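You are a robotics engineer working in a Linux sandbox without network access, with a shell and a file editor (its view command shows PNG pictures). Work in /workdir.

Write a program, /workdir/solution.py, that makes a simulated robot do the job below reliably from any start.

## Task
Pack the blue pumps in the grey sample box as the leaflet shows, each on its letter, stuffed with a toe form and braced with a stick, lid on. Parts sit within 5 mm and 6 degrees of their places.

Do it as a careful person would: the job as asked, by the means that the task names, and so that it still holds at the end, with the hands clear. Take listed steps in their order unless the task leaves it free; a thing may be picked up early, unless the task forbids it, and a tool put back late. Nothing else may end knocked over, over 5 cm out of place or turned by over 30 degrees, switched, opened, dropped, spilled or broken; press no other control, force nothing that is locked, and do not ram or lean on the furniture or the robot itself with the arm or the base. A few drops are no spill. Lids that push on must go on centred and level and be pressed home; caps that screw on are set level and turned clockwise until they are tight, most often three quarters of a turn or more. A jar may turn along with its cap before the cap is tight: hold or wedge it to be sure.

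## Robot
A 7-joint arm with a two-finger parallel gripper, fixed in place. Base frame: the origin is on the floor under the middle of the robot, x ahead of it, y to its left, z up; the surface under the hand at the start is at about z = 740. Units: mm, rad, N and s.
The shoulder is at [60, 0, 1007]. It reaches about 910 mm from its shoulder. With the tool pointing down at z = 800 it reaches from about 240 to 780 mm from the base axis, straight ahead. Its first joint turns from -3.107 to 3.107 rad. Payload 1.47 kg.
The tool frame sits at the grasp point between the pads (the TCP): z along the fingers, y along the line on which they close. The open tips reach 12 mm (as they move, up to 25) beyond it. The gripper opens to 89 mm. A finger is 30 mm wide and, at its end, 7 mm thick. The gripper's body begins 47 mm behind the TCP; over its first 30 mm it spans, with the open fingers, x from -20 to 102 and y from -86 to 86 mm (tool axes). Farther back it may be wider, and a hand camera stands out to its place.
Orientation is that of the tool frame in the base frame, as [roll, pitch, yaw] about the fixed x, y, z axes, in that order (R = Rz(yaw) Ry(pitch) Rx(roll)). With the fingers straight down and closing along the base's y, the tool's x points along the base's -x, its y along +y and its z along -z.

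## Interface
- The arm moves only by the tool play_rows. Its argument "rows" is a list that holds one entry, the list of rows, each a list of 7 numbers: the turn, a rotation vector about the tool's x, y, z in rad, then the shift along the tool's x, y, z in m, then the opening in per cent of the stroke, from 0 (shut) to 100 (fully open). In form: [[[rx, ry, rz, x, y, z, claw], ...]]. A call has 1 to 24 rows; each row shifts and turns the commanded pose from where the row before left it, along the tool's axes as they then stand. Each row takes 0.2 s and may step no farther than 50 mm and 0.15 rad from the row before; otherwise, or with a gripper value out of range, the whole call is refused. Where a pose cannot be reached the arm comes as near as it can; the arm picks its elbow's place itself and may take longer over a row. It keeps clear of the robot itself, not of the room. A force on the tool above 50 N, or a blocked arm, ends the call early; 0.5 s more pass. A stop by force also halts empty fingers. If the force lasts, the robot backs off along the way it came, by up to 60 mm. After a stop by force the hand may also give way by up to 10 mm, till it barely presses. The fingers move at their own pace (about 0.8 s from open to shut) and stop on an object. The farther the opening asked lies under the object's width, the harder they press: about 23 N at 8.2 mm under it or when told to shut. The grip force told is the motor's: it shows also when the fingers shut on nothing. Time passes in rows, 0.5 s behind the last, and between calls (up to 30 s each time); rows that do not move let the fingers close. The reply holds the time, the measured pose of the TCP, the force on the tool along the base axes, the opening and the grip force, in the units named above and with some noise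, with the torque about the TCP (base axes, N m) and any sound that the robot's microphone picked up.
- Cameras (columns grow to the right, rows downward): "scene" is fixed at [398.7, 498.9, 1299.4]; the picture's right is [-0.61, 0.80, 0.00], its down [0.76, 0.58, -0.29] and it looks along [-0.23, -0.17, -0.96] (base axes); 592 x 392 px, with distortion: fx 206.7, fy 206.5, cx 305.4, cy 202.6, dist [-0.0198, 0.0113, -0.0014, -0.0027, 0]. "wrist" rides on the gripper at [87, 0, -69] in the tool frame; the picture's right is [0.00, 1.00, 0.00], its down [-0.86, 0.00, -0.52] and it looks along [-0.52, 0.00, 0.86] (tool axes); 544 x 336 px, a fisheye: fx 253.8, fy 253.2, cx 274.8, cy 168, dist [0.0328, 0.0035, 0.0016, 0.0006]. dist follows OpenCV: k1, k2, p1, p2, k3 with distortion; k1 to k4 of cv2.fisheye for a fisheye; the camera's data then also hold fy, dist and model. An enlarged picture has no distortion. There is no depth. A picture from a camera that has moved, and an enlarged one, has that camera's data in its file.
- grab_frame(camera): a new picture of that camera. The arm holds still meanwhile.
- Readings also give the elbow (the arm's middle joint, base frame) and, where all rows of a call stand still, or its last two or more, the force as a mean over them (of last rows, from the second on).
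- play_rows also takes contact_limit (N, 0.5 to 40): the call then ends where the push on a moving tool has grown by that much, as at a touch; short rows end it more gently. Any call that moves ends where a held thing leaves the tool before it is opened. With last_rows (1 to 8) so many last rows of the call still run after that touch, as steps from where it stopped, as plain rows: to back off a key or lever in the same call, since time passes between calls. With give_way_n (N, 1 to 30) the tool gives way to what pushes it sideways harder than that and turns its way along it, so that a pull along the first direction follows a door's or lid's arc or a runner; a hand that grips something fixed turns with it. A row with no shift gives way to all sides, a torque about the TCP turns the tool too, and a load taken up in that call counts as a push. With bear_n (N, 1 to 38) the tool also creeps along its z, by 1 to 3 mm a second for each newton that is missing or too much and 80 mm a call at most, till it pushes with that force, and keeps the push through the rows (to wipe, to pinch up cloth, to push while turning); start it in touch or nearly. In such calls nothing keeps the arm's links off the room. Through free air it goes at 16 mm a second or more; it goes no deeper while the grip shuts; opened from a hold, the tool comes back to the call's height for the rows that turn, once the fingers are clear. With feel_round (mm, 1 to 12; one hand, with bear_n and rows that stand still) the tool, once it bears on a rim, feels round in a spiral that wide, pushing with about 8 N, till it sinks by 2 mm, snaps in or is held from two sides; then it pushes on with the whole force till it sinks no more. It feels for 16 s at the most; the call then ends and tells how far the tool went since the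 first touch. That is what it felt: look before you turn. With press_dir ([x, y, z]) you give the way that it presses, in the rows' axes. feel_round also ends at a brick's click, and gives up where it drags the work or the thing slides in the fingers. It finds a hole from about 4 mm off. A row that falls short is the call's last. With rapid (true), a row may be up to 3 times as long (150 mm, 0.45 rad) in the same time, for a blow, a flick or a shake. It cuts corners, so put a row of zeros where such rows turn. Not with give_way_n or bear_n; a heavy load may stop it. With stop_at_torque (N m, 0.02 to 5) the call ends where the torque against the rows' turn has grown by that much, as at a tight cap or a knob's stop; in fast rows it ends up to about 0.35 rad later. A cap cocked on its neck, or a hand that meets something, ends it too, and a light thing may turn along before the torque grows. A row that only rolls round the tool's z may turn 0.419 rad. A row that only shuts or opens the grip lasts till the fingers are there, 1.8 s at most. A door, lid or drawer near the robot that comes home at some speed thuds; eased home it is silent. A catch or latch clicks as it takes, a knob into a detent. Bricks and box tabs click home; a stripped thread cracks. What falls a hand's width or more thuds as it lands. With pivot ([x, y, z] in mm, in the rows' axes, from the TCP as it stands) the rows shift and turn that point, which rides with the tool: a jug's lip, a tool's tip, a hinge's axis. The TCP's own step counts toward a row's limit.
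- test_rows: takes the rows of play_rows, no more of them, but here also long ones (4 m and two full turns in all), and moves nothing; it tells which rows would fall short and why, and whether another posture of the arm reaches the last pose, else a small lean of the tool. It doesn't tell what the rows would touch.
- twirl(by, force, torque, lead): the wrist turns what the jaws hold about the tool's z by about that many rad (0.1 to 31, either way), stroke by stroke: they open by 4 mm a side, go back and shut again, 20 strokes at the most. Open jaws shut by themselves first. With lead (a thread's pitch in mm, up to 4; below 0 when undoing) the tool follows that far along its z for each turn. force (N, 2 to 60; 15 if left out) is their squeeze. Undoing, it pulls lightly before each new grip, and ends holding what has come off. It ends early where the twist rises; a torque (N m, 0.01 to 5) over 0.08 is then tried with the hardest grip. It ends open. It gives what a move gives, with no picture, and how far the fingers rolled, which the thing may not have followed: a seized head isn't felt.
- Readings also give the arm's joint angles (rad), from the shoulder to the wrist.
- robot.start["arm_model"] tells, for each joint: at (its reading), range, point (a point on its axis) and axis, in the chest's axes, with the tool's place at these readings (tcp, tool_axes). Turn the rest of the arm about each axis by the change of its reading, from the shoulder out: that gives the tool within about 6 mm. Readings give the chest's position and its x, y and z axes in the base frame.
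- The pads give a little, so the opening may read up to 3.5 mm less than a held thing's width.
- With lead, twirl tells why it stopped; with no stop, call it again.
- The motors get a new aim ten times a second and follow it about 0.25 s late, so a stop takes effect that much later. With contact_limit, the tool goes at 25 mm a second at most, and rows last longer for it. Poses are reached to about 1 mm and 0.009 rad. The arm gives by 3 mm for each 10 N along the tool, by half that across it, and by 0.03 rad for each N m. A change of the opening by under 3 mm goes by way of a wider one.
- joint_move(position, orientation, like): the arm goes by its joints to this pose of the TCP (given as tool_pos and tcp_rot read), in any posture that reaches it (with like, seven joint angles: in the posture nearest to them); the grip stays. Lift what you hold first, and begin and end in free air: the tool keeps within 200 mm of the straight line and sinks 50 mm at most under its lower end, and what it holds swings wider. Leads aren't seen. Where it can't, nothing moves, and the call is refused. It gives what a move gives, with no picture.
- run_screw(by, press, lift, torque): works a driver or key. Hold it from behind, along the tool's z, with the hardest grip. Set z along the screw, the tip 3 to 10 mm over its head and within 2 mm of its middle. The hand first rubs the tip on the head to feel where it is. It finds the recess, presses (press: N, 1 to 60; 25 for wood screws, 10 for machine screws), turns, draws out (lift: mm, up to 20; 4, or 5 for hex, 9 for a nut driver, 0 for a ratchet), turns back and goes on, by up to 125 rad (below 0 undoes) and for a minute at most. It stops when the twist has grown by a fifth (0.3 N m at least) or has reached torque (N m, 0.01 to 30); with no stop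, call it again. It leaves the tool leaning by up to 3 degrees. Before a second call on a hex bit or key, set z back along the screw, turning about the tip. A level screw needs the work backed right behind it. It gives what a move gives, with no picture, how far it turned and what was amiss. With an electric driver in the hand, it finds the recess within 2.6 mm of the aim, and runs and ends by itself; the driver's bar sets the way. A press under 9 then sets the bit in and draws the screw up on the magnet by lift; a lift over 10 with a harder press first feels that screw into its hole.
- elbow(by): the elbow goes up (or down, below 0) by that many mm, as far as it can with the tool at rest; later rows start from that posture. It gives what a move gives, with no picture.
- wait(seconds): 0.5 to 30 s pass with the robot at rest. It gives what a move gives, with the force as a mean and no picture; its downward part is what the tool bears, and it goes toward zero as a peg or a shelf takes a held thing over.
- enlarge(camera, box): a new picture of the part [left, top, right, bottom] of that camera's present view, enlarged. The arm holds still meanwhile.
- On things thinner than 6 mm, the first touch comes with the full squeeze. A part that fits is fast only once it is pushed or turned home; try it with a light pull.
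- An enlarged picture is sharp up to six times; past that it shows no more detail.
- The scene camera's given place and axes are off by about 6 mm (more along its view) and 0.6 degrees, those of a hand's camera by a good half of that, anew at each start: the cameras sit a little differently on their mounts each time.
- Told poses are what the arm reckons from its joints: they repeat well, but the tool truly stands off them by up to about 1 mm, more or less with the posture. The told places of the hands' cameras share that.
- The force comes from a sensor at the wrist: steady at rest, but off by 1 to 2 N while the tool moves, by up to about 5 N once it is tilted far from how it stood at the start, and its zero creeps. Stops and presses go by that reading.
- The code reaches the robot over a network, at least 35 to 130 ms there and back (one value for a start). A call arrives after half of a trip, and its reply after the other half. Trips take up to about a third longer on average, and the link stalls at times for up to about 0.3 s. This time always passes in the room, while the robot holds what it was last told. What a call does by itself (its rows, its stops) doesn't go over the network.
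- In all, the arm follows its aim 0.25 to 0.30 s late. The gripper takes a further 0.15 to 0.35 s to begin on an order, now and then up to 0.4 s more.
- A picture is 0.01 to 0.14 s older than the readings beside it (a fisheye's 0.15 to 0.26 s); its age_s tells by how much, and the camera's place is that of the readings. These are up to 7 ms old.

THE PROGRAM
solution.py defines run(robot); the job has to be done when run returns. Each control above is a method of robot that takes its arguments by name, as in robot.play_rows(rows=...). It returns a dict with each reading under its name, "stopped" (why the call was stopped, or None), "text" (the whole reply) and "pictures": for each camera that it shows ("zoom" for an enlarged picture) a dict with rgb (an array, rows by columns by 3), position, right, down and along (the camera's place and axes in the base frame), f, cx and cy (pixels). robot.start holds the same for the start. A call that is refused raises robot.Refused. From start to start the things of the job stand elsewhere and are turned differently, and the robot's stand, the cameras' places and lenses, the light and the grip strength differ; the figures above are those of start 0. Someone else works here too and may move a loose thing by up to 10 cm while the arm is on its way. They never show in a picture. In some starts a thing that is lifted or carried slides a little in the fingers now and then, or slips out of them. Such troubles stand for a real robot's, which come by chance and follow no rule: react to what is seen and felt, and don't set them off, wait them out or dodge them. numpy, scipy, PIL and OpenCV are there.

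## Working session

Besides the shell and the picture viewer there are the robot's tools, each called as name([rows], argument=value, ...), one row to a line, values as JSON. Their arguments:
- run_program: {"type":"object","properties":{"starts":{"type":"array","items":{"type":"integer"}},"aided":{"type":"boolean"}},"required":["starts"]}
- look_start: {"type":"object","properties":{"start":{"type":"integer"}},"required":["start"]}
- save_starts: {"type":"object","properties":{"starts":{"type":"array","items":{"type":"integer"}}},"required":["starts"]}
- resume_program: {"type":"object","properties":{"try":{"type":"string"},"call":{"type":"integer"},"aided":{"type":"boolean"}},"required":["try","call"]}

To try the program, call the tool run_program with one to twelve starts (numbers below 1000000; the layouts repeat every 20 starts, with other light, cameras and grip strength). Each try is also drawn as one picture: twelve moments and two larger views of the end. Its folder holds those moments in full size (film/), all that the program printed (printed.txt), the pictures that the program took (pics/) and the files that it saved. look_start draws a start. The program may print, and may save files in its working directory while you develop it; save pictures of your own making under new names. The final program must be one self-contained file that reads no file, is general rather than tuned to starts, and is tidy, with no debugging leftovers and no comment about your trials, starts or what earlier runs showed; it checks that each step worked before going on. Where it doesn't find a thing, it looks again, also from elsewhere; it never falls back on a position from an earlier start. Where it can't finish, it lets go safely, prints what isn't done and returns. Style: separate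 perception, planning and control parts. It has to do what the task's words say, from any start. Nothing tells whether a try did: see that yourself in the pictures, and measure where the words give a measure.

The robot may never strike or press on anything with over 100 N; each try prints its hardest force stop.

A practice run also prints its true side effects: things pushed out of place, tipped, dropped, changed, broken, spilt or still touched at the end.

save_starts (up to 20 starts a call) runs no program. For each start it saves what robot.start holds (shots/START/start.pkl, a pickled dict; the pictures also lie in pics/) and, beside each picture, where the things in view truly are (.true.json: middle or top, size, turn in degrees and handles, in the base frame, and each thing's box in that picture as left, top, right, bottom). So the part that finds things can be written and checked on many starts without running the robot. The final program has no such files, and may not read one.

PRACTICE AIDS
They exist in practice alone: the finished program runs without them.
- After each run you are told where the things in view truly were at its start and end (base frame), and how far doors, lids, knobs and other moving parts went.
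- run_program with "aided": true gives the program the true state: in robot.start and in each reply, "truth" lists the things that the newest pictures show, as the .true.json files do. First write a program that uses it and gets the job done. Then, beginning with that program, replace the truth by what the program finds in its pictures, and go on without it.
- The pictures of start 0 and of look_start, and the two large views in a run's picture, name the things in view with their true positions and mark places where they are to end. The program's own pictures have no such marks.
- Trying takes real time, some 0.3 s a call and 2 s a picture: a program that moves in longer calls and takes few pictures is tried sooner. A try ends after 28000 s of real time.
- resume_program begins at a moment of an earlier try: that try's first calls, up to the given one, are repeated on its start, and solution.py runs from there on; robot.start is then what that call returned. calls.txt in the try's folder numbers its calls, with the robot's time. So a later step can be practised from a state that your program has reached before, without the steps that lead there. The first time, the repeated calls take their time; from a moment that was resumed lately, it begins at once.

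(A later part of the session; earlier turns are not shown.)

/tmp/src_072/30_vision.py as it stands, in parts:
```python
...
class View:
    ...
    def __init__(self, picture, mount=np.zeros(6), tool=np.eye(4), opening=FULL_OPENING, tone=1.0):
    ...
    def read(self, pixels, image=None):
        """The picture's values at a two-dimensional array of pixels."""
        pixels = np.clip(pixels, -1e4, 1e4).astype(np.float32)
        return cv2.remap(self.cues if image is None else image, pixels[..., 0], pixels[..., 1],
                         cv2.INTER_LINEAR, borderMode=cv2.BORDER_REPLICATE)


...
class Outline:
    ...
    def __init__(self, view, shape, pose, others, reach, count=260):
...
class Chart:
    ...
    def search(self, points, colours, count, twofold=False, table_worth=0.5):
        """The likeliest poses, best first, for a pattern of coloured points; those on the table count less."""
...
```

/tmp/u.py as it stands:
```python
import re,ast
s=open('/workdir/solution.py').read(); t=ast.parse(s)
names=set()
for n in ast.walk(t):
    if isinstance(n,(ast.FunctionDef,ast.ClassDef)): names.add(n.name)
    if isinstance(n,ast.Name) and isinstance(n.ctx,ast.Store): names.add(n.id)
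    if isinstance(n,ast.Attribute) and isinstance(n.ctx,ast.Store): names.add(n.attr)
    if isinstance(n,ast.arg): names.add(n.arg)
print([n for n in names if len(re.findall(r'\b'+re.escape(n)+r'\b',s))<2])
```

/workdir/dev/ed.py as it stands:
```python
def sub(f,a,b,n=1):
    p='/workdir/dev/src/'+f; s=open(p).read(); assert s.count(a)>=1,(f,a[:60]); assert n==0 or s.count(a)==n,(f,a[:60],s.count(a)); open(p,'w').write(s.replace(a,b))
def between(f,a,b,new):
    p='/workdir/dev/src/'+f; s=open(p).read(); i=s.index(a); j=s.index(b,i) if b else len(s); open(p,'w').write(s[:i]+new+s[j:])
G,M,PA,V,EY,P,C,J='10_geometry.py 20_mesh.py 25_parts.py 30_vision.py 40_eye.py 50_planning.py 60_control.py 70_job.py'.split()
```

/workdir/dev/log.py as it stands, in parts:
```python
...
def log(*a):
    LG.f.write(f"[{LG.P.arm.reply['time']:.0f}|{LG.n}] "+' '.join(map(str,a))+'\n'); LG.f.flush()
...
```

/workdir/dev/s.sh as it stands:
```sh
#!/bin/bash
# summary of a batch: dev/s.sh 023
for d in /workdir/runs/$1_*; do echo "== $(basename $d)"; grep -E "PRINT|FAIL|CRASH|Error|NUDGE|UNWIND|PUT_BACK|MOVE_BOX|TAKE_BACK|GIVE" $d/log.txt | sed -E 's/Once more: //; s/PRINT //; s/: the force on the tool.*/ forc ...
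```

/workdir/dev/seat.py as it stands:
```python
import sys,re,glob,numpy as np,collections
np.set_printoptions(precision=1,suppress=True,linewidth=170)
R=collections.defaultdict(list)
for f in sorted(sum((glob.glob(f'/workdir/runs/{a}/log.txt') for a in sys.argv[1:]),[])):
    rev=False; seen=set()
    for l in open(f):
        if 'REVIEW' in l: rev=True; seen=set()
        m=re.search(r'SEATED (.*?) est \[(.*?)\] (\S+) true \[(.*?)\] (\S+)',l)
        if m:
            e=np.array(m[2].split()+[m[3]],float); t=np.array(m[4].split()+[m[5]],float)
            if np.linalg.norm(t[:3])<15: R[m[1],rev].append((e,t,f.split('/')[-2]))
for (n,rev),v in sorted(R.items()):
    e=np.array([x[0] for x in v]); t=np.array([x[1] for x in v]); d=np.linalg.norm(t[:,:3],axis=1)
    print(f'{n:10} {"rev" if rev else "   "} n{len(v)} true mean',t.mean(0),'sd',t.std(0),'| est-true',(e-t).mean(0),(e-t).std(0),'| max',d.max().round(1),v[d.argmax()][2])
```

run_program(starts=[224,225,226,227,230,231,232,233,234,235,236,237], aided=true)

```text
start 224: the program ran to its end; ended at 791 s after 363 calls; force stops 0; side effects: none; picture: runs/073_start224/film.png
truly, at the start (base frame, mm): sample box middle [336.0, 393.0, 787.0], turned -52.0 degrees; sample box lid middle [112.0, 579.0, 756.0], turned 45.0 degrees; box divider middle [239.0, 251.0, 775.0], turned -45.0 degrees; left blue pump middle [558.0, 108.0, 781.0], turned -135.0 degrees; pulp toe form middle [569.0, 226.0, 755.0], turned -140.0 degrees; shoe stick middle [661.0, 238.0, 759.0], turned -129.0 degrees; right blue pump middle [474.0, 46.0, 781.0], turned -142.0 degrees; pulp toe form middle [655.0, 142.0, 755.0], turned -139.0 degrees; shoe stick middle [687.0, 271.0, 759.0], turned -129.0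 degrees; drying sachet middle [715.0, 108.0, 748.0], turned -54.0 degrees; heel tip carton middle [291.0, 752.0, 752.0], turned -145.0 degrees; leaflet middle [510.0, 511.0, 963.0], turned -45.0 degrees; stick rest middle [674.0, 254.0, 750.0], turned -39.0 degrees
truly, at the end (base frame, mm): sample box middle [335.0, 395.0, 787.0], turned -38.0 degrees; sample box lid middle [333.0, 396.0, 820.0], turned -38.0 degrees; leaflet middle [510.0, 511.0, 963.0], turned -45.0 degrees; stick rest middle [675.0, 255.0, 750.0], turned -38.0 degrees
truly, parts that move: pink shoebox right inner wall turns from 90 (shut) to 0 (open) degrees: 0 at the start, 0 to 0 on the way, 0 at the end; pink shoebox right wall top turns from 90 (shut) to 0 (open) degrees: 0 at the start, 0 to 0 on the way, 0 at the end; pink shoebox right outer wall turns from 90 (shut) to 0 (open) degrees: -0 at the start, -0 to -0 on the way, -0 at the end

start 225: the program ran to its end; ended at 744 s after 341 calls; force stops 0; side effects: none; picture: runs/073_start225/film.png
truly, at the start (base frame, mm): sample box middle [336.0, 394.0, 787.0], turned -50.0 degrees; sample box lid middle [124.0, 598.0, 756.0], turned 42.0 degrees; box divider middle [262.0, 244.0, 775.0], turned -46.0 degrees; left blue pump middle [553.0, 109.0, 781.0], turned -135.0 degrees; pulp toe form middle [540.0, 254.0, 755.0], turned -145.0 degrees; shoe stick middle [669.0, 262.0, 759.0], turned -147.0 degrees; right blue pump middle [490.0, 46.0, 781.0], turned -135.0 degrees; pulp toe form middle [611.0, 194.0, 755.0], turned -114.0 degrees; shoe stick middle [705.0, 285.0, 759.0], turned -147.0 degrees; drying sachet middle [720.0, 126.0, 748.0], turned -39.0 degrees; heel tip carton middle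 [291.0, 744.0, 752.0], turned -118.0 degrees; leaflet middle [510.0, 510.0, 963.0], turned -45.0 degrees
truly, at the end (base frame, mm): sample box middle [326.0, 382.0, 787.0], turned -41.0 degrees; sample box lid middle [329.0, 383.0, 820.0], turned -41.0 degrees; leaflet middle [510.0, 510.0, 963.0], turned -45.0 degrees; stick rest middle [687.0, 273.0, 750.0], turned -57.0 degrees
truly, parts that move: pink shoebox right inner wall turns from 90 (shut) to 0 (open) degrees: 0 at the start, 0 to 0 on the way, 0 at the end; pink shoebox right wall top turns from 90 (shut) to 0 (open) degrees: 0 at the start, 0 to 0 on the way, 0 at the end

start 226: the program ran to its end; ended at 733 s after 323 calls; force stops 0; side effects: none; picture: runs/073_start226/film.png
truly, at the start (base frame, mm): sample box middle [520.0, 37.0, 787.0], turned -82.0 degrees; sample box lid middle [502.0, 325.0, 756.0], turned -2.0 degrees; box divider middle [360.0, 0.0, 775.0], turned -90.0 degrees; left blue pump middle [473.0, -296.0, 781.0], turned 179.0 degrees; pulp toe form middle [576.0, -248.0, 755.0], turned 173.0 degrees; shoe stick middle [676.0, -305.0, 759.0], turned 163.0 degrees; right blue pump middle [367.0, -306.0, 781.0], turned -176.0 degrees; pulp toe form middle [575.0, -366.0, 755.0], turned 175.0 degrees; shoe stick middle [716.0, -317.0, 759.0], turned 163.0 degrees; drying sachet middle [566.0, -434.0, 748.0], turned -94.0 degrees; heel tip carton middle [716.0, 248.0, 752.0], turned -165.0 degrees
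truly, at the end (base frame, mm): sample box middle [520.0, 39.0, 787.0], turned -83.0 degrees; sample box lid middle [520.0, 40.0, 820.0], turned -83.0 degrees; leaflet middle [722.0, 0.0, 963.0], turned -90.0 degrees; stick rest middle [696.0, -311.0, 750.0], turned -107.0 degrees
truly, parts that move: pink shoebox right inner wall turns from 90 (shut) to 0 (open) degrees: 0 at the start, 0 to 0 on the way, 0 at the end; pink shoebox right wall top turns from 90 (shut) to 0 (open) degrees: 0 at the start, 0 to 0 on the way, 0 at the end; pink shoebox right outer wall turns from 90 (shut) to 0 (open) degrees: -0 at the start, -0 to -0 on the way, -0 at the end

start 227: the program ran to its end; ended at 819 s after 366 calls; force stops 0; side effects: none; picture: runs/073_start227/film.png
truly, at the start (base frame, mm): sample box middle [360.0, 387.0, 787.0], turned -43.0 degrees; sample box lid middle [144.0, 576.0, 756.0], turned 43.0 degrees; box divider middle [247.0, 271.0, 775.0], turned -35.0 degrees; left blue pump middle [553.0, 109.0, 781.0], turned -135.0 degrees; pulp toe form middle [562.0, 276.0, 755.0], turned -138.0 degrees; shoe stick middle [716.0, 206.0, 759.0], turned -109.0 degrees; right blue pump middle [488.0, 25.0, 781.0], turned -134.0 degrees; pulp toe form middle [603.0, 172.0, 755.0], turned -129.0 degrees; shoe stick middle [730.0, 246.0, 759.0], turned -109.0 degrees; drying sachet middle [694.0, 93.0, 748.0], turned -41.0 degrees; heel tip carton middle [327.0, 733.0, 752.0], turned -112.0 degrees; leaflet middle [510.0, 510.0, 963.0], turned -45.0 degrees
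truly, at the end (base frame, mm): sample box lid middle [359.0, 388.0, 820.0], turned -44.0 degrees; leaflet middle [510.0, 510.0, 963.0], turned -45.0 degrees
truly, parts that move: pink shoebox right inner wall turns from 90 (shut) to 0 (open) degrees: 0 at the start, 0 to 0 on the way, 0 at the end; pink shoebox right wall top turns from 90 (shut) to 0 (open) degrees: 0 at the start, 0 to 0 on the way, 0 at the end; pink shoebox right outer wall turns from 90 (shut) to 0 (open) degrees: -0 at the start, -0 to -0 on the way, -0 at the end

start 230: the program ran to its end; ended at 689 s after 319 calls; force stops 0; side effects: none; picture: runs/073_start230/film.png
truly, at the start (base frame, mm): sample box middle [361.0, 354.0, 787.0], turned -46.0 degrees; sample box lid middle [152.0, 554.0, 756.0], turned 49.0 degrees; box divider middle [268.0, 236.0, 775.0], turned -44.0 degrees; left blue pump middle [553.0, 109.0, 781.0], turned -135.0 degrees; pulp toe form middle [561.0, 221.0, 755.0], turned -127.0 degrees; shoe stick middle [640.0, 240.0, 759.0], turned -140.0 degrees; right blue pump middle [481.0, 52.0, 781.0], turned -134.0 degrees; pulp toe form middle [632.0, 145.0, 755.0], turned -135.0 degrees; shoe stick middle [673.0, 267.0, 759.0], turned -140.0 degrees; drying sachet middle [747.0, 150.0, 748.0], turned -30.0 degrees; heel tip carton middle [299.0, 707.0, 752.0], turned -166.0 degrees; flannel middle [742.0, -97.0, 757.0], its own corners [[656.0, -161.0, 742.0], [757.0, -135.0, 742.0], [834.0, -45.0, 741.0], [714.0, -35.0, 741.0]], 23% lying open
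truly, at the end (base frame, mm): sample box middle [361.0, 354.0, 787.0], turned -46.0 degrees; sample box lid middle [360.0, 356.0, 820.0], turned -46.0 degrees; leaflet middle [510.0, 510.0, 963.0], turned -45.0 degrees; stick rest middle [656.0, 253.0, 750.0], turned -50.0 degrees
truly, parts that move: pink shoebox right inner wall turns from 90 (shut) to 0 (open) degrees: 0 at the start, 0 to 0 on the way, 0 at the end; pink shoebox right wall top turns from 90 (shut) to 0 (open) degrees: 0 at the start, 0 to 0 on the way, 0 at the end

start 231: the program ran to its end; ended at 839 s after 382 calls; force stops 0; side effects: none; picture: runs/073_start231/film.png
truly, at the start (base frame, mm): sample box middle [414.0, 92.0, 787.0], turned -97.0 degrees; sample box lid middle [402.0, 425.0, 756.0], turned -8.0 degrees; box divider middle [250.0, 100.0, 775.0], turned -88.0 degrees; left blue pump middle [368.0, -214.0, 781.0], turned 180.0 degrees; pulp toe form middle [530.0, -140.0, 755.0], turned 175.0 degrees; shoe stick middle [612.0, -207.0, 759.0], turned -174.0 degrees; right blue pump middle [263.0, -228.0, 781.0], turned 179.0 degrees; pulp toe form middle [452.0, -177.0, 755.0], turned -165.0 degrees; shoe stick middle [654.0, -203.0, 759.0], turned -174.0 degrees; drying sachet middle [531.0, -266.0, 748.0], turned -125.0 degrees; flannel middle [356.0, -493.0, 757.0], its own corners [[250.0, -478.0, 742.0], [340.0, -531.0, 742.0], [458.0, -521.0, 741.0], [380.0, -429.0, 741.0]], 23% lying open; stick rest middle [632.0, -205.0, 750.0], turned -84.0 degrees
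truly, at the end (base frame, mm): sample box middle [414.0, 93.0, 787.0], turned -97.0 degrees; sample box lid middle [414.0, 95.0, 820.0], turned -97.0 degrees; leaflet middle [625.0, 96.0, 963.0], turned -91.0 degrees; stick rest middle [631.0, -205.0, 750.0], turned -83.0 degrees
truly, parts that move: pink shoebox right inner wall turns from 90 (shut) to 0 (open) degrees: 0 at the start, 0 to 0 on the way, 0 at the end

start 232: the program ran to its end; ended at 762 s after 351 calls; force stops 0; side effects: none; picture: runs/073_start232/film.png
truly, at the start (base frame, mm): sample box middle [370.0, 357.0, 787.0], turned -41.0 degrees; sample box lid middle [126.0, 592.0, 756.0], turned 48.0 degrees; box divider middle [247.0, 264.0, 775.0], turned -46.0 degrees; left blue pump middle [553.0, 109.0, 781.0], turned -135.0 degrees; pulp toe form middle [572.0, 232.0, 755.0], turned -134.0 degrees; shoe stick middle [716.0, 201.0, 759.0], turned -128.0 degrees; right blue pump middle [478.0, 37.0, 781.0], turned -134.0 degrees; pulp toe form middle [632.0, 156.0, 755.0], turned -143.0 degrees; shoe stick middle [742.0, 235.0, 759.0], turned -128.0 degrees; drying sachet middle [694.0, 99.0, 748.0], turned -46.0 degrees; heel tip carton middle [332.0, 695.0, 752.0], turned -147.0 degrees; flannel middle [742.0, -97.0, 757.0], its own corners [[656.0, -161.0, 742.0], [757.0, -135.0, 742.0], [834.0, -45.0, 741.0], [714.0, -35.0, 741.0]], 23% lying open
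truly, at the end (base frame, mm): sample box middle [368.0, 359.0, 787.0], turned -42.0 degrees; sample box lid middle [368.0, 358.0, 820.0], turned -41.0 degrees; leaflet middle [510.0, 510.0, 963.0], turned -45.0 degrees; stick rest middle [729.0, 218.0, 750.0], turned -38.0 degrees
truly, parts that move: pink shoebox right inner wall turns from 90 (shut) to 0 (open) degrees: 0 at the start, 0 to 0 on the way, 0 at the end; pink shoebox right wall top turns from 90 (shut) to 0 (open) degrees: 0 at the start, 0 to 0 on the way, 0 at the end; pink shoebox right outer wall turns from 90 (shut) to 0 (open) degrees: -0 at the start, -0 to -0 on the way, -0 at the end

start 233: the program ran to its end; ended at 717 s after 316 calls; force stops 0; side effects: none; picture: runs/073_start233/film.png
truly, at the start (base frame, mm): sample box middle [364.0, 359.0, 787.0], turned -49.0 degrees; sample box lid middle [120.0, 587.0, 756.0], turned 37.0 degrees; box divider middle [208.0, 290.0, 775.0], turned -43.0 degrees; left blue pump middle [553.0, 109.0, 781.0], turned -135.0 degrees; pulp toe form middle [559.0, 227.0, 755.0], turned -135.0 degrees; shoe stick middle [641.0, 233.0, 759.0], turned -137.0 degrees; right blue pump middle [469.0, 29.0, 781.0], turned -134.0 degrees; pulp toe form middle [635.0, 147.0, 755.0], turned -136.0 degrees; shoe stick middle [672.0, 262.0, 759.0], turned -137.0 degrees; drying sachet middle [695.0, 94.0, 748.0], turned -52.0 degrees; heel tip carton middle [321.0, 718.0, 752.0], turned -126.0 degrees; leaflet middle [510.0, 510.0, 963.0], turned -45.0 degrees; stick rest middle [656.0, 247.0, 750.0], turned -47.0 degrees
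truly, at the end (base frame, mm): sample box middle [363.0, 360.0, 787.0], turned -49.0 degrees; sample box lid middle [363.0, 363.0, 820.0], turned -49.0 degrees; leaflet middle [510.0, 510.0, 963.0], turned -45.0 degrees; stick rest middle [657.0, 248.0, 750.0], turned -48.0 degrees
truly, parts that move: pink shoebox right inner wall turns from 90 (shut) to 0 (open) degrees: 0 at the start, 0 to 0 on the way, 0 at the end; pink shoebox right wall top turns from 90 (shut) to 0 (open) degrees: 0 at the start, 0 to 0 on the way, 0 at the end

start 234: the program ran to its end; ended at 782 s after 363 calls; force stops 0; side effects: none; picture: runs/073_start234/film.png
truly, at the start (base frame, mm): sample box middle [348.0, 372.0, 787.0], turned -44.0 degrees; sample box lid middle [129.0, 587.0, 756.0], turned 47.0 degrees; box divider middle [247.0, 273.0, 775.0], turned -45.0 degrees; left blue pump middle [553.0, 109.0, 781.0], turned -135.0 degrees; pulp toe form middle [542.0, 247.0, 755.0], turned -123.0 degrees; shoe stick middle [679.0, 234.0, 759.0], turned -144.0 degrees; right blue pump middle [475.0, 43.0, 781.0], turned -135.0 degrees; pulp toe form middle [612.0, 173.0, 755.0], turned -140.0 degrees; shoe stick middle [713.0, 258.0, 759.0], turned -144.0 degrees; drying sachet middle [682.0, 114.0, 748.0], turned -47.0 degrees; heel tip carton middle [287.0, 743.0, 752.0], turned -118.0 degrees; leaflet middle [510.0, 510.0, 963.0], turned -45.0 degrees
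truly, at the end (base frame, mm): sample box lid middle [347.0, 374.0, 820.0], turned -44.0 degrees; leaflet middle [510.0, 510.0, 963.0], turned -45.0 degrees; stick rest middle [696.0, 246.0, 750.0], turned -54.0 degrees
truly, parts that move: pink shoebox right inner wall turns from 90 (shut) to 0 (open) degrees: 0 at the start, 0 to 0 on the way, 0 at the end; pink shoebox right wall top turns from 90 (shut) to 0 (open) degrees: 0 at the start, 0 to 0 on the way, 0 at the end; pink shoebox right outer wall turns from 90 (shut) to 0 (open) degrees: -0 at the start, -0 to -0 on the way, -0 at the end

start 235: the program ran to its end; ended at 702 s after 319 calls; force stops 0; side effects: none; picture: runs/073_start235/film.png
truly, at the start (base frame, mm): sample box middle [364.0, 357.0, 787.0], turned -44.0 degrees; sample box lid middle [146.0, 537.0, 756.0], turned 44.0 degrees; box divider middle [257.0, 251.0, 775.0], turned -48.0 degrees; left blue pump middle [550.0, 111.0, 781.0], turned -135.0 degrees; pulp toe form middle [560.0, 251.0, 755.0], turned -147.0 degrees; shoe stick middle [665.0, 263.0, 759.0], turned -142.0 degrees; right blue pump middle [473.0, 41.0, 781.0], turned -132.0 degrees; pulp toe form middle [638.0, 147.0, 755.0], turned -131.0 degrees; shoe stick middle [698.0, 289.0, 759.0], turned -142.0 degrees; drying sachet middle [713.0, 116.0, 748.0], turned -27.0 degrees; heel tip carton middle [297.0, 696.0, 752.0], turned -123.0 degrees; leaflet middle [510.0, 510.0, 963.0], turned -45.0 degrees; stick rest middle [682.0, 276.0, 750.0], turned -52.0 degrees
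truly, at the end (base frame, mm): sample box middle [362.0, 359.0, 787.0], turned -45.0 degrees; sample box lid middle [362.0, 362.0, 820.0], turned -45.0 degrees; leaflet middle [510.0, 510.0, 963.0], turned -45.0 degrees; stick rest middle [683.0, 277.0, 750.0], turned -51.0 degrees
truly, parts that move: pink shoebox right inner wall turns from 90 (shut) to 0 (open) degrees: 0 at the start, 0 to 0 on the way, 0 at the end; pink shoebox right wall top turns from 90 (shut) to 0 (open) degrees: 0 at the start, 0 to 0 on the way, 0 at the end

start 236: the program ran to its end; ended at 729 s after 331 calls; force stops 0; side effects: none; picture: runs/073_start236/film.png
truly, at the start (base frame, mm): sample box middle [505.0, 15.0, 787.0], turned -90.0 degrees; sample box lid middle [486.0, 314.0, 756.0], turned -6.0 degrees; box divider middle [361.0, 6.0, 775.0], turned -89.0 degrees; left blue pump middle [468.0, -314.0, 781.0], turned -180.0 degrees; pulp toe form middle [575.0, -245.0, 755.0], turned -170.0 degrees; shoe stick middle [666.0, -283.0, 759.0], turned 161.0 degrees; right blue pump middle [379.0, -314.0, 781.0], turned -180.0 degrees; pulp toe form middle [562.0, -329.0, 755.0], turned -180.0 degrees; shoe stick middle [706.0, -297.0, 759.0], turned 161.0 degrees; drying sachet middle [550.0, -403.0, 748.0], turned -69.0 degrees; heel tip carton middle [744.0, 319.0, 752.0], turned 160.0 degrees; leaflet middle [722.0, 0.0, 963.0], turned -90.0 degrees; stick rest middle [685.0, -290.0, 750.0], turned -109.0 degrees
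truly, at the end (base frame, mm): sample box middle [505.0, 16.0, 787.0], turned -90.0 degrees; sample box lid middle [505.0, 17.0, 820.0], turned -90.0 degrees; leaflet middle [722.0, 0.0, 963.0], turned -90.0 degrees; stick rest middle [685.0, -290.0, 750.0], turned -109.0 degrees
truly, parts that move: pink shoebox right inner wall turns from 90 (shut) to 0 (open) degrees: 0 at the start, 0 to 0 on the way, 0 at the end; pink shoebox right wall top turns from 90 (shut) to 0 (open) degrees: 0 at the start, 0 to 0 on the way, 0 at the end; pink shoebox right outer wall turns from 90 (shut) to 0 (open) degrees: -0 at the start, -0 to -0 on the way, -0 at the end

start 237: the program ran to its end; ended at 767 s after 349 calls; force stops 0; side effects: none; picture: runs/073_start237/film.png
truly, at the start (base frame, mm): sample box middle [373.0, 374.0, 787.0], turned -41.0 degrees; sample box lid middle [105.0, 599.0, 756.0], turned 47.0 degrees; box divider middle [275.0, 239.0, 775.0], turned -45.0 degrees; left blue pump middle [569.0, 106.0, 781.0], turned -135.0 degrees; pulp toe form middle [559.0, 252.0, 755.0], turned -148.0 degrees; shoe stick middle [684.0, 254.0, 759.0], turned -133.0 degrees; right blue pump middle [473.0, 50.0, 781.0], turned -134.0 degrees; pulp toe form middle [634.0, 197.0, 755.0], turned -118.0 degrees; shoe stick middle [713.0, 284.0, 759.0], turned -133.0 degrees; drying sachet middle [703.0, 125.0, 748.0], turned -53.0 degrees; heel tip carton middle [280.0, 738.0, 752.0], turned -107.0 degrees; leaflet middle [510.0, 510.0, 963.0], turned -45.0 degrees
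truly, at the end (base frame, mm): sample box middle [372.0, 376.0, 787.0], turned -42.0 degrees; sample box lid middle [370.0, 377.0, 820.0], turned -42.0 degrees; leaflet middle [510.0, 510.0, 963.0], turned -45.0 degrees; stick rest middle [698.0, 268.0, 750.0], turned -43.0 degrees
truly, parts that move: pink shoebox right inner wall turns from 90 (shut) to 0 (open) degrees: 0 at the start, 0 to 0 on the way, 0 at the end; pink shoebox right wall top turns from 90 (shut) to 0 (open) degrees: 0 at the start, 0 to 0 on the way, 0 at the end
```

```bash
cd /workdir; dev/s.sh 073 130 14; python3 dev/seat.py '073*' | grep rev | sed -E 's/\| est.*\|/|/'
```

```text
== 073_start224
[70|31] stopped in row 8: the held thing left the tool
[89|43] the divider is not where it was.
[246|117] #30 still toe form FAIL m0.03 n131 c0.19 (39.7,32.5,0.5,-0.4|t0/0) fit(45.3,32.6,0.5,3.9|t0/0)
[246|117] the toe form is not under the hand.
[252|121] the toe form is not where it was.
[465|215] MOVE_BOX 
[481|221] #57 still box FAIL m0.28 n215 c0.24 (-0.2,0.1,0.0,0.1|t0/0) fit(-1.1,-0.0,0.0,0.2|t0/0)
[752|347] NUDGE_LID 
== 073_start225
[298|137] the toe form does not go in.
[446|201] MOVE_BOX 
[463|208] #52 still box FAIL m0.25 n218 c0.29 (0.7,0.0,0.0,-0.1|t0/0) fit(-0.2,0.3,0.0,0.1|t0/0)
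== 073_start226
[224|100] #26 refit toe form FAIL m0.37 n95 c0.54 (-0.4,0.5,0.5,-0.2|t0/0) dh [0. 0. 0.] [0. 0. 0.]
[275|125] #33 refit toe form FAIL m0.44 n74 c0.54 (-1.6,-0.8,-0.5,-0.4|t0/0) dh [0. 0. 0.] [-0. 0. -0.]
[315|143] UNWIND [-93 -17 112 123 -4 62 105] -> [-27 4 -1 110 0 66 79]
[692|306] NUDGE_LID 
== 073_start227
[533|237] #58 still carton FAIL m0.15 n96 c0.40 (-59.6,18.1,0.0,-2.7|t0/0) fit(-63.9,10.9,0.0,-9.0|t0/0)
[533|237] the carton is not under the hand.
[553|242] the carton is not where it was.
[781|350] NUDGE_LID 
== 073_start230
[214|100] #26 refit toe form FAIL m0.31 n89 c0.80 (-1.8,0.1,0.7,0.5|t0/1) dh [0. 0. 0.] [0. 0. 0.]
[651|303] NUDGE_LID 
== 073_start231
[116|50] stopped in row 12: the held thing left the tool
[125|57] #15 find_ left pump FAIL m0.66 n534 c0.68 (30.0,-6.1,-0.5,-1.8|t0/0) 
[253|119] #31 refit toe form FAIL m0.37 n95 c0.48 (0.5,0.1,0.5,-0.1|t0/0) dh [0. 0. 0.] [0. 0. 0.]
[650|290] stopped in row 6: the held thing left the tool
[798|365] NUDGE_LID 
== 073_start232
[81|35] stopped in row 11: the held thing left the tool
[83|37] #9 track divider FAIL m0.02 n243 c0.03 (-4.4,70.0,90.6,1.8|t1/24) 
[101|46] #12 find_ divider FAIL m0.18 n382 c0.27 (-4.9,70.1,90.6,1.7|t1/24) 
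[109|52] the divider is not in the box.
[722|334] NUDGE_LID 
== 073_start233
[675|300] NUDGE_LID 
== 073_start234
[257|123] #32 still toe form FAIL m0.06 n158 c0.24 (59.2,57.3,-0.5,12.0|t0/0) fit(59.0,53.9,-0.5,19.8|t0/0)
[257|123] the toe form is not under the hand.
[263|127] the toe form is not where it was.
[308|149] the toe form does not go in.
[743|347] NUDGE_LID 
== 073_start235
[663|303] NUDGE_LID 
== 073_start236
[267|125] #33 refit toe form FAIL m0.29 n85 c0.70 (-1.8,0.5,1.6,-0.1|t0/0) dh [0. 0. 0.] [0. 0. 0.]
[384|173] stopped in row 13: the held thing left the tool
[689|314] NUDGE_LID 
== 073_start237
[212|99] the toe form does not sit well in the fingers.
[212|99] PUT_BACK 
[729|333] NUDGE_LID 
carton     rev n12 true mean [ 0.1  0.3  1.  -0.2] sd [0.9 0.8 0.  0.8] | max 2.1 073_start224
divider    rev n12 true mean [-0.2  0.4  0.   0.1] sd [0.7 0.7 0.  0.3] | max 1.8 073_start235
left pump  rev n12 true mean [-0.1  0.8  0.5  0.2] sd [0.7 0.6 0.  0.4] | max 2.5 073_start237
right pump rev n12 true mean [-0.1 -0.   0.5  0.3] sd [0.9 0.8 0.  0.6] | max 2.2 073_start233
sachet     rev n12 true mean [ 0.6 -0.8  1.   0.2] sd [0.8 0.7 0.  0.9] | max 2.6 073_start232
stick      rev n24 true mean [ 0.1 -0.2  0.   0.5] sd [0.9 0.8 0.7 2.1] | max 3.3 073_start225
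toe form   rev n24 true mean [ 1.   0.3 -0.5  0.8] sd [1.3 1.  0.  0.8] | max 3.0 073_start234
```

```bash
cd /workdir; python3 - <<'E'
import glob,re,collections
rows=[]
tot=0
for d in sorted(glob.glob('runs/0[3-7]*_start*')):
    n=int(d[5:8])
    try: L=open(d+'/log.txt').read().splitlines()
    except: continue
    if not any('SURVEY' in l for l in L[:12]): continue
    tot+=1
    done=not any('Not done' in l or 'CRASH' in l for l in L)
    part=None
    for i,l in enumerate(L):
        m=re.search(r'\] (FETCH|DELIVER) (.*)',l)
        if m: part=m.group(2); ph=m.group(1)
        if 'STOP' in l and 'held thing left' in l:
            s=[x for x in L[max(0,i-2):i+1] if 'SLIDE' in x]
            s=re.sub(r'.*SLIDE [a-z ]+','',s[-1]) if s else ''
            rows.append((part,ph,d[5:],'ok' if done else 'FAILED',s))
print(tot)
for r in sorted(rows): print(*r)
E
```

```text
184
carton DELIVER 051_start145 ok [-16.7   3.8 124.4] at [376. 329.  12.] tilt 0
carton DELIVER 055_start180 ok [-94.3   3.3 115.9] at [321. 257.  15.] tilt 90
carton DELIVER 070_start214 ok [ 21.1  -4.6 118.5] at [343. 351.  12.] tilt 0
carton FETCH 039_start98 FAILED [-10.2   1.1  43.6] at [383. 328.  12.] tilt 0
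carton FETCH 050_start122 ok 
carton FETCH 051_start137 ok 
carton FETCH 055_start180 ok 
carton FETCH 062_start200 ok 
carton FETCH 066_start210 ok [ 0.  -0.5 90. ] at [345. 306.  12.] tilt 0
divider DELIVER 055_start180 ok [  8.9  -0.1 137.9] at [73. 23. 35.] tilt 0
divider DELIVER 062_start199 ok 
divider DELIVER 066_start209 FAILED [-26.3   1.5 109.5] at [230.  60.  62.] tilt 90
divider DELIVER 070_start217 FAILED [-24.5  12.9 110.2] at [215.  40.  62.] tilt 90
divider DELIVER 073_start232 ok [ 1.3 69.9 90.5] at [131.  -1.  82.] tilt 24
divider FETCH 031_start79 ok [ 1.1  3.5 53.2] at [ 59. -31.  35.] tilt 0
divider FETCH 036_start89 ok [  0.3   0.6 103.7] at [ 73. -22.  35.] tilt 0
divider FETCH 042_start114 ok [ 0.6  0.9 85.9] at [69. 19. 35.] tilt 0
divider FETCH 051_start142 ok [ 3.6  0.8 51.2] at [56. 38. 35.] tilt 0
divider FETCH 053_start161 ok [ 3.  -0.7 41.1] at [62. 50. 35.] tilt 0
divider FETCH 054_start178 ok [ 4.3 -0.6 61.6] at [60. 30. 35.] tilt 0
divider FETCH 068_start212 FAILED [ -0.1   0.3 110.1] at [63. 13. 35.] tilt 0
divider FETCH 070_start229 ok [  0.5   2.3 102.3] at [ 73. -21.  35.] tilt 0
divider FETCH 073_start224 ok [ 3.2  0.3 52.4] at [48. 12. 35.] tilt 0
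left pump DELIVER 051_start131 ok [ 3.9 14.1  9. ] at [ 159. -306.   41.] tilt 0
left pump DELIVER 051_start145 ok [ -8.5  -1.  172.4] at [ 169. -306.   41.] tilt 0
left pump DELIVER 052_start151 ok [-44.7  30.2 137.4] at [ 131. -271.   41.] tilt 0
left pump DELIVER 054_start178 ok [ 51.1  43.6 163. ] at [ 173. -306.   41.] tilt 0
left pump FETCH 039_start100 ok [  0.8  -2.6 103.4] at [ 177. -308.   41.] tilt 0
left pump FETCH 042_start104 ok [-12.8  -1.7  52.7] at [ 172. -306.   41.] tilt 0
left pump FETCH 042_start113 ok [ -2.4  -6.6 111.7] at [ 173. -310.   41.] tilt 0
left pump FETCH 042_start114 ok [ -4.2 -21.  110.1] at [ 189. -307.   41.] tilt 0
left pump FETCH 049_start118 ok [-46.1   6.  107.6] at [ 157. -268.   41.] tilt 0
left pump FETCH 049_start125 ok [-31.6   1.5  83.1] at [ 163. -280.   41.] tilt 0
left pump FETCH 050_start135 ok [-10.8  -0.9  48.2] at [ 168. -299.   41.] tilt 0
left pump FETCH 051_start141 ok [-20.9  -0.1  68.5] at [ 165. -292.   41.] tilt 0
left pump FETCH 053_start161 ok [-17.9 -14.7  66.2] at [ 181. -291.   41.] tilt 0
left pump FETCH 069_start212 FAILED [-0.6 -1.1 50.6] at [ 170. -311.   41.] tilt 0
left pump FETCH 073_start231 ok [-29.4  -9.1  76.4] at [ 175. -283.   41.] tilt 0
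lid DELIVER 030_start73 ok 
lid DELIVER 030_start74 ok 
lid DELIVER 031_start79 ok 
lid DELIVER 032_start76 ok 
lid DELIVER 032_start76 ok 
lid DELIVER 036_start86 ok 
lid DELIVER 036_start94 ok 
lid DELIVER 042_start106 ok 
lid DELIVER 042_start111 ok 
lid DELIVER 042_start113 ok 
lid DELIVER 050_start126 ok 
lid DELIVER 050_start128 ok 
lid DELIVER 050_start133 ok 
lid DELIVER 050_start135 ok 
lid DELIVER 052_start148 ok 
lid DELIVER 052_start153 ok 
lid DELIVER 052_start155 ok 
lid DELIVER 053_start159 ok 
lid DELIVER 053_start160 ok 
lid DELIVER 053_start161 ok 
lid DELIVER 053_start167 ok 
lid DELIVER 055_start180 ok 
lid DELIVER 055_start182 ok 
lid DELIVER 062_start190 ok 
lid DELIVER 066_start207 ok 
lid DELIVER 066_start208 ok 
lid DELIVER 070_start221 ok 
lid DELIVER 070_start228 ok 
lid DELIVER 073_start231 ok 
lid DELIVER 073_start233 ok 
lid DELIVER 073_start235 ok 
lid DELIVER 073_start236 ok 
lid DELIVER 073_start237 ok 
lid FETCH 036_start86 ok 
lid FETCH 050_start126 ok 
right pump DELIVER 036_start90 FAILED [ -0.2 -14.9 111.8] at [  91. -302.   41.] tilt 0
right pump DELIVER 036_start90 FAILED [-14.   14.4  12. ] at [193. -52.  41.] tilt 0
right pump DELIVER 062_start201 FAILED [ 93.6  41.2 721.5] at [ -44. -352. -698.] tilt 60
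right pump FETCH 032_start78 ok 
right pump FETCH 050_start128 ok [-10.4  -6.4  48. ] at [  85. -302.   41.] tilt 0
right pump FETCH 051_start137 ok [-12.    5.3  50.4] at [  63. -286.   41.] tilt 0
sachet DELIVER 031_start79 ok [ 22.1  60.2 109.9] at [ 242. -296.    8.] tilt 0
sachet DELIVER 053_start161 ok [-35.7   3.3 139.7] at [ 180. -200.    8.] tilt 180
sachet DELIVER 054_start163 ok [-40.   31.7 139.9] at [ 228. -204.    8.] tilt 0
sachet DELIVER 054_start174 ok [  9.3  54.7 137.9] at [ 248. -295.    8.] tilt 0
sachet DELIVER 073_start231 ok [ -0.2   1.9 136.5] at [ 334. -366.    8.] tilt 0
stick DELIVER 030_start74 ok 
stick DELIVER 031_start78 FAILED [112.   21.5 108.8] at [ 288. -223.    4.] tilt 173
stick DELIVER 031_start79 ok 
stick DELIVER 032_start76 ok 
stick DELIVER 036_start91 ok 
stick DELIVER 039_start99 ok 
stick DELIVER 042_start111 ok 
stick DELIVER 042_start113 ok 
stick DELIVER 049_start124 ok [ 17.8   0.  138.2] at [ 265. -339.    4.] tilt 11
stick DELIVER 050_start115 ok 
stick DELIVER 050_start126 ok 
stick DELIVER 050_start133 ok 
stick DELIVER 050_start135 ok 
stick DELIVER 051_start139 ok 
stick DELIVER 051_start142 ok 
stick DELIVER 052_start148 ok 
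stick DELIVER 052_start153 ok 
stick DELIVER 052_start153 ok 
stick DELIVER 052_start155 ok 
stick DELIVER 052_start157 ok 
stick DELIVER 053_start158 ok 
stick DELIVER 053_start159 ok 
stick DELIVER 053_start168 ok 
stick DELIVER 053_start169 ok 
stick DELIVER 054_start178 ok 
stick DELIVER 055_start180 ok 
stick DELIVER 055_start180 ok 
stick DELIVER 055_start185 ok 
stick DELIVER 055_start186 ok 
stick DELIVER 055_start189 ok 
stick DELIVER 062_start190 ok 
stick DELIVER 062_start193 ok 
stick DELIVER 062_start195 ok 
stick DELIVER 062_start196 ok 
stick DELIVER 066_start205 ok 
stick DELIVER 066_start207 ok 
stick DELIVER 070_start215 ok 
stick DELIVER 070_start221 ok 
stick DELIVER 073_start231 ok 
stick DELIVER 073_start233 ok 
stick DELIVER 073_start235 ok 
stick DELIVER 073_start236 ok 
stick DELIVER 073_start236 ok 
stick DELIVER 073_start236 ok [ 46.1  39.9 167.6] at [ 297. -359.    4.] tilt 59
toe form DELIVER 051_start139 ok 
toe form DELIVER 051_start139 ok [  1.9  39.2 143.7] at [ 240. -210.   15.] tilt 0
toe form DELIVER 051_start145 ok [  3.1  -0.4 138.8] at [ 269. -291.   15.] tilt 0
toe form FETCH 054_start163 ok [-0.6 -0.3  4.2] at [ 272. -219.   15.] tilt 0
toe form FETCH 070_start216 ok [ 1.6 -0.8 82.8] at [ 276. -244.   15.] tilt 0
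```

```bash
cd /workdir; dev/b.sh; awk 'length>120{print FILENAME": "FNR": "length}' dev/src/*.py; python3 /tmp/u.py; python3 -m pyflakes solution.py 2>&1 | head; grep -l CRASH runs/0[5-7]*/log.txt | while read f; do grep -q "SystemError" $f || echo $f; done; cat dev/src/10_geometry.py; ls runs/035_start87 runs/035_start87/pics | head -30
```

```text
2434 solution.py
dev/src/50_planning.py: 189: 138
['__add__', 'run']
python3.13: No module named pyflakes
runs/057_start180/log.txt
"""Packs a pair of pumps into the sample box in the leaflet's order.

Divider, pumps, toe forms, sticks, carton and sachet, lid.  Every part is found by fitting a
coloured model of it to the edges in wrist-camera pictures: before it is gripped, while it
is held, and after it was put down.  Units are mm, rad and N; poses are 4 x 4 matrices.
"""
import contextlib
import functools
import itertools

import cv2
import numpy as np
from scipy.spatial.transform import Rotation

# ======================================================================================
# Geometry
# ======================================================================================

rad = np.radians
UP = np.array([0.0, 0.0, 1.0])


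def shift(x=0.0, y=0.0, z=0.0):
    pose = np.eye(4)
    pose[:3, 3] = x, y, z
    return pose


def turn(x=0.0, y=0.0, z=0.0):
    """The pose that turns by this rotation vector."""
    pose = np.eye(4)
    pose[:3, :3] = cv2.Rodrigues(np.array([x, y, z], float))[0]
    return pose


def motion(step):
    """The pose for a shift and a rotation vector, given as six numbers."""
    return shift(*step[:3]) @ turn(*step[3:])


def inverse(pose):
    return np.linalg.inv(pose)


def carry(pose, points):
    return np.asarray(points, float) @ pose[:3, :3].T + pose[:3, 3]


def unit(vectors):
    vectors = np.asarray(vectors, float)
    return vectors / (np.linalg.norm(vectors, axis=-1, keepdims=True) + 1e-12)


def wrap(angle):
    return (angle + np.pi) % (2 * np.pi) - np.pi


def heading(pose):
    return np.arctan2(pose[1, 0], pose[0, 0])


def tilt(pose):
    return np.arccos(np.clip(pose[2, 2], -1, 1))


def rotation_vector(pose):
    return Rotation.from_matrix(pose[:3, :3]).as_rotvec()


def gap(a, b):
    """Distance and angle between two poses."""
    between = inverse(a) @ b
    return np.linalg.norm(between[:3, 3]), np.linalg.norm(rotation_vector(between))


def blend(a, b, share):
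    """The pose this share of the way from a to b."""
    pose = a @ turn(*rotation_vector(inverse(a) @ b) * share)
    pose[:3, 3] = a[:3, 3] + (b[:3, 3] - a[:3, 3]) * share
    return pose


def raised(pose, by):
    return shift(z=by) @ pose


def at_height(pose, z):
    return raised(pose, z - pose[2, 3])


runs/035_start87:
calls.txt
film
film.png
pics
printed.txt
solution.py

runs/035_start87/pics:
000_scene.json
000_scene.png
000_wrist.json
000_wrist.png
002_wrist.json
002_wrist.png
007_wrist.json
007_wrist.png
011_wrist.json
011_wrist.png
016_wrist.json
016_wrist.png
021_wrist.json
021_wrist.png
026_wrist.json
026_wrist.png
032_wrist.json
032_wrist.png
035_wrist.json
035_wrist.png
047_wrist.json
```

```bash
cd /workdir; python3 - <<'E'
exec(open('dev/ed.py').read())
between(P,"    `openings` are those before the grip",'    """\n\n    def __init__(self, part, host, seat, grips, openings, lead_in)','''    It ends at a push of `push`, and may end `slack` short.  `openings` are those before the grip,
    in it and after it, and `clasp` is the one that is asked for in it.

    A part that cannot be gripped where it lies is dragged by one of its `handholds` (x, y, height of
    the tips, direction, width) or, failing that, by one of its `tops`.  On a rounded top the fingers
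    have to `overreach`, so that they bear on the far slope.

    The part may be seen `tolerance` off its seat, and by `leeway` more from afar.  One that is farther
    off is gripped anew or, where there is no room for that, towed home by fingers spread in its `hollow`.
''')
E
cat dev/seat.py; cat dev/aid.py; grep -h "SEATED stick" runs/07[03]_*/log.txt | awk '{print $NF}' | sort -n | sed -n '1,5p;$p' ; grep -h "SEATED stick" runs/07[03]_*/log.txt | awk '{print $NF}' | sort -n | tail -5
```

```text
import sys,re,glob,numpy as np,collections
np.set_printoptions(precision=1,suppress=True,linewidth=170)
R=collections.defaultdict(list)
for f in sorted(sum((glob.glob(f'/workdir/runs/{a}/log.txt') for a in sys.argv[1:]),[])):
    rev=False; seen=set()
    for l in open(f):
        if 'REVIEW' in l: rev=True; seen=set()
        m=re.search(r'SEATED (.*?) est \[(.*?)\] (\S+) true \[(.*?)\] (\S+)',l)
        if m:
            e=np.array(m[2].split()+[m[3]],float); t=np.array(m[4].split()+[m[5]],float)
            if np.linalg.norm(t[:3])<15: R[m[1],rev].append((e,t,f.split('/')[-2]))
for (n,rev),v in sorted(R.items()):
    e=np.array([x[0] for x in v]); t=np.array([x[1] for x in v]); d=np.linalg.norm(t[:,:3],axis=1)
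    print(f'{n:10} {"rev" if rev else "   "} n{len(v)} true mean',t.mean(0),'sd',t.std(0),'| est-true',(e-t).mean(0),(e-t).std(0),'| max',d.max().round(1),v[d.argmax()][2])
# ---- aided helpers (dev only)
np.set_printoptions(suppress=True,linewidth=200,precision=1)
def truth_pose(t):
    n=t['name']; c=np.array(t['centre'],float); y=rad(t['yaw']); h=t['size'][2]
    if n in('sample box','sample box lid','box divider','stick rest'): return shift(c[0],c[1],c[2]-h/2)@turn(z=y)
    T=shift(c[0],c[1],c[2]-h/2)@turn(z=y+np.pi/2)
    if n=='left blue pump': return T@shift(0,5,0)
    if n=='right blue pump': return T@shift(0,-5,0)
    if n=='shoe stick': return shift(*c)@turn(z=y+np.pi/2)
    if n=='leaflet': return at_height(T,740)@shift(298.5-722.3,0,0)
    return T
def take_truth(kit,things,only_new=False):
    m={'sample box':[kit.box],'sample box lid':[kit.lid],'box divider':[kit.divider],'left blue pump':kit.pumps[:1],'right blue pump':kit.pumps[1:],'pulp toe form':kit.forms,'shoe stick':kit.sticks,'stick rest':[kit.rest],'heel tip carton':[kit.carton],'drying sachet':[kit.sachet],'leaflet':[kit.station]}
    for t in things:
        if t['name'] not in m or t['name']=='leaflet' and t['size'][0]!=420: continue
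        T=truth_pose(t); ps=m[t['name']]
        d=[gap(p.pose,T)[0] if p.pose is not None else 25 for p in ps]; p=ps[int(np.argmin(d))]
        if only_new and p.pose is not None: continue
        if t['name']=='leaflet' and p.pose is not None: continue
        p.pose=T; p.truth=t
def show(T): return f"{T[:3,3]} h{np.degrees(heading(T)):.1f} t{np.degrees(tilt(T)):.1f}"
-4.0
-4.0
-3.0
-3.0
-3.0
7.1
3.0
3.0
3.0
7.1
7.1
```

```bash
cd /workdir; grep -E "SEATED stick.* (7\.1|-4\.0|-?[5-9]\.[0-9])$" runs/0[5-7]*/log.txt | cut -c1-170
```

```text
runs/051_start131/log.txt:[473|218] SEATED stick est [ 0.5 -0.2  0.1] -0.8 true [ 0.6 -0.9 -0.1] 7.1
runs/051_start131/log.txt:[661|302] SEATED stick est [ 0.9 -0.8 -0.2] -0.3 true [ 0.6 -0.9 -0.1] 7.1
runs/052_start140/log.txt:[354|164] SEATED stick est [ 0.2 -0.2 -0. ] 0.1 true [ 0.7 -0.7 -0.1] -5.1
runs/052_start140/log.txt:[422|190] SEATED stick est [0.9 0.4 0.3] 0.0 true [ 1.4 -0.  -0. ] -4.0
runs/052_start140/log.txt:[625|284] SEATED stick est [-0.1 -0.2 -0.4] 0.2 true [ 0.7 -0.7 -0.1] -5.1
runs/052_start140/log.txt:[625|284] SEATED stick est [ 0.8  0.1 -0.1] -0.0 true [ 1.4 -0.  -0. ] -4.0
runs/052_start147/log.txt:[465|205] SEATED stick est [-0.1  0.4 -0.2] -0.3 true [-0.1 -0.8 -0.2] -4.0
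runs/052_start147/log.txt:[650|287] SEATED stick est [-0.   0.2 -0.6] -0.1 true [-0.1 -0.8 -0.2] -4.0
runs/052_start151/log.txt:[458|209] SEATED stick est [-0.3  0.8 -0.1] 0.2 true [ 0.3  0.7 -0.2] 5.1
runs/052_start151/log.txt:[706|316] SEATED stick est [ 0.4  0.7 -0.6] 0.1 true [ 0.3  0.7 -0.2] 5.1
runs/052_start152/log.txt:[409|186] SEATED stick est [-0.5 -0.5 -0. ] -0.3 true [-0.2 -0.4 -0.3] -5.1
runs/052_start152/log.txt:[601|276] SEATED stick est [-0.1 -0.7 -0.2] 0.3 true [-0.2 -0.4 -0.3] -5.1
runs/053_start160/log.txt:[350|157] SEATED stick est [-1.  -0.3 -0. ] 0.1 true [-0.7 -0.7 -0.4] -5.1
runs/053_start160/log.txt:[616|269] SEATED stick est [-0.8 -0.  -0.5] 0.3 true [-0.7 -0.7 -0.4] -5.1
runs/053_start161/log.txt:[377|184] SEATED stick est [-1.1  0.3 -0.2] -0.3 true [ 0.6 -0.1 -0.1] 5.1
runs/053_start161/log.txt:[715|343] SEATED stick est [-0.5  0.3 -0.8] -0.0 true [ 0.6 -0.1 -0.1] 5.1
runs/053_start162/log.txt:[434|194] SEATED stick est [0.3 1.2 0.1] 0.2 true [ 1.4  0.2 -0. ] 6.1
runs/053_start162/log.txt:[631|282] SEATED stick est [ 0.8  1.  -0.3] 0.1 true [ 1.4  0.2 -0. ] 6.1
runs/053_start169/log.txt:[413|192] SEATED stick est [-0.2  0.8 -0.1] 0.2 true [ 0.6  0.9 -0.1] 5.1
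runs/053_start169/log.txt:[592|274] SEATED stick est [ 0.7  1.  -0.2] 0.2 true [ 0.6  0.9 -0.1] 5.1
runs/054_start171/log.txt:[439|204] SEATED stick est [ 0.1 -0.1  0.2] -0.2 true [ 0.5 -0.5 -0.2] 6.1
runs/054_start171/log.txt:[622|289] SEATED stick est [-0.4 -0.5 -0.5] 0.1 true [ 0.5 -0.5 -0.2] 6.1
runs/054_start179/log.txt:[412|188] SEATED stick est [-1.7 -0.3 -0.5] -0.0 true [ 0.6 -0.7 -0.1] -5.1
runs/054_start179/log.txt:[592|271] SEATED stick est [ 0.  -0.3 -0.9] 0.1 true [ 0.6 -0.7 -0.1] -5.1
runs/055_start180/log.txt:[375|177] SEATED stick est [-0.6 -0.2 -0. ] 0.2 true [-0.   0.  -0.2] -5.1
runs/055_start180/log.txt:[724|330] SEATED stick est [-0.4  0.4 -0.4] 0.1 true [-0.   0.  -0.2] -5.1
runs/055_start180/log.txt:[724|330] SEATED stick est [-0.6  0.3 -0.7] 0.0 true [-0.7 -0.7 -0.4] -4.0
runs/055_start187/log.txt:[380|183] SEATED stick est [-1.9  0.6 -0.3] 0.3 true [-1.6 -0.1  0.5] -5.1
runs/055_start187/log.txt:[692|318] SEATED stick est [-1.2  0.6 -0.5] 0.4 true [-1.6 -0.1  0.5] -5.1
runs/055_start189/log.txt:[407|182] SEATED stick est [-2.2  0.5 -0.2] 0.2 true [-1.5 -0.3  0.5] 6.1
runs/055_start189/log.txt:[655|293] SEATED stick est [-1.5 -0.  -0.6] 0.7 true [-1.5 -0.3  0.5] 6.1
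runs/056_start180/log.txt:[729|342] SEATED stick est [-0.5  0.5 -0.9] 0.2 true [-0.   0.  -0.2] -5.1
runs/056_start180/log.txt:[729|342] SEATED stick est [-0.8  0.2 -0.7] 0.2 true [-0.7 -0.7 -0.4] -4.0
runs/058_start180/log.txt:[655|301] SEATED stick est [-0.2  0.4 -0.4] 0.1 true [-0.   0.  -0.2] -5.1
runs/058_start180/log.txt:[655|301] SEATED stick est [-0.7  0.4 -0.6] 0.1 true [-0.7 -0.7 -0.4] -4.0
runs/059_start180/log.txt:[720|336] SEATED stick est [-0.1  0.5 -0.6] 0.1 true [-0.   0.  -0.2] -5.1
runs/059_start180/log.txt:[720|336] SEATED stick est [-0.5  0.4 -0.7] 0.1 true [-0.7 -0.7 -0.4] -4.0
runs/060_start180/log.txt:[1582|770] SEATED stick est [-0.4  0.5 -0.6] 0.2 true [-0.   0.  -0.2] -5.1
runs/060_start180/log.txt:[1582|770] SEATED stick est [-0.8  0.3 -0.8] 0.3 true [-0.7 -0.7 -0.4] -4.0
runs/061_start161/log.txt:[1387|684] SEATED stick est [-0.3  0.3 -1.1] 0.0 true [ 0.6 -0.1 -0.1] 5.1
runs/062_start192/log.txt:[429|188] SEATED stick est [ 1.4  0.5 -0.1] -0.1 true [-0.2 -0.4 -0.3] -5.1
runs/062_start192/log.txt:[619|270] SEATED stick est [ 2.2  0.3 -0.6] -0.2 true [-0.2 -0.4 -0.3] -5.1
runs/062_start200/log.txt:[470|212] SEATED stick est [1.1 0.2 0. ] 0.3 true [ 0.7 -0.7 -0.1] -5.1
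runs/062_start200/log.txt:[652|295] SEATED stick est [ 1.2 -0.2 -0.5] 0.4 true [ 0.7 -0.7 -0.1] -5.1
runs/066_start207/log.txt:[402|192] SEATED stick est [-1.4  0.2  0.2] 0.2 true [-1.4 -0.8 -0.5] -4.0
runs/066_start207/log.txt:[641|297] SEATED stick est [-0.7  0.1 -0. ] 0.2 true [-1.4 -0.8 -0.5] -4.0
runs/066_start211/log.txt:[468|202] SEATED stick est [-0.9 -0.1 -0.6] 0.3 true [ 1.6 -0.8  0. ] 5.1
runs/066_start211/log.txt:[664|288] SEATED stick est [ 0.6  0.  -0.9] 0.4 true [ 1.6 -0.8  0. ] 5.1
runs/066_start212/log.txt:[418|191] SEATED stick est [-1.4  0.2 -0.5] -0.0 true [-1.   0.3  0.6] -5.1
runs/066_start212/log.txt:[600|272] SEATED stick est [-0.7  0.2 -1.1] 0.4 true [-1.   0.3  0.6] -5.1
runs/067_start212/log.txt:[783|371] SEATED stick est [-0.7  0.2 -0.2] 0.5 true [-0.2 -1.  -0.3] -4.0
runs/067_start212/log.txt:[845|399] SEATED stick est [-0.7  0.5 -0.2] 0.1 true [-0.8 -0.3 -0.4] -5.1
runs/067_start212/log.txt:[1125|538] SEATED stick est [-0.6  0.5 -0.5] 0.3 true [-0.8 -0.3 -0.4] -5.1
runs/070_start220/log.txt:[422|187] SEATED stick est [-0.3 -0.9 -0.1] 0.2 true [ 0.  -2.  -0.2] -4.0
runs/070_start220/log.txt:[627|284] SEATED stick est [ 0.9 -0.8 -0.4] 0.5 true [ 0.  -2.  -0.2] -4.0
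runs/073_start231/log.txt:[498|224] SEATED stick est [-1.2  0.2  0. ] -0.0 true [-0.5 -0.6 -0.3] 7.1
runs/073_start231/log.txt:[724|330] SEATED stick est [-0.8  0.4 -0.4] 0.1 true [-0.5 -0.6 -0.3] 7.1
```

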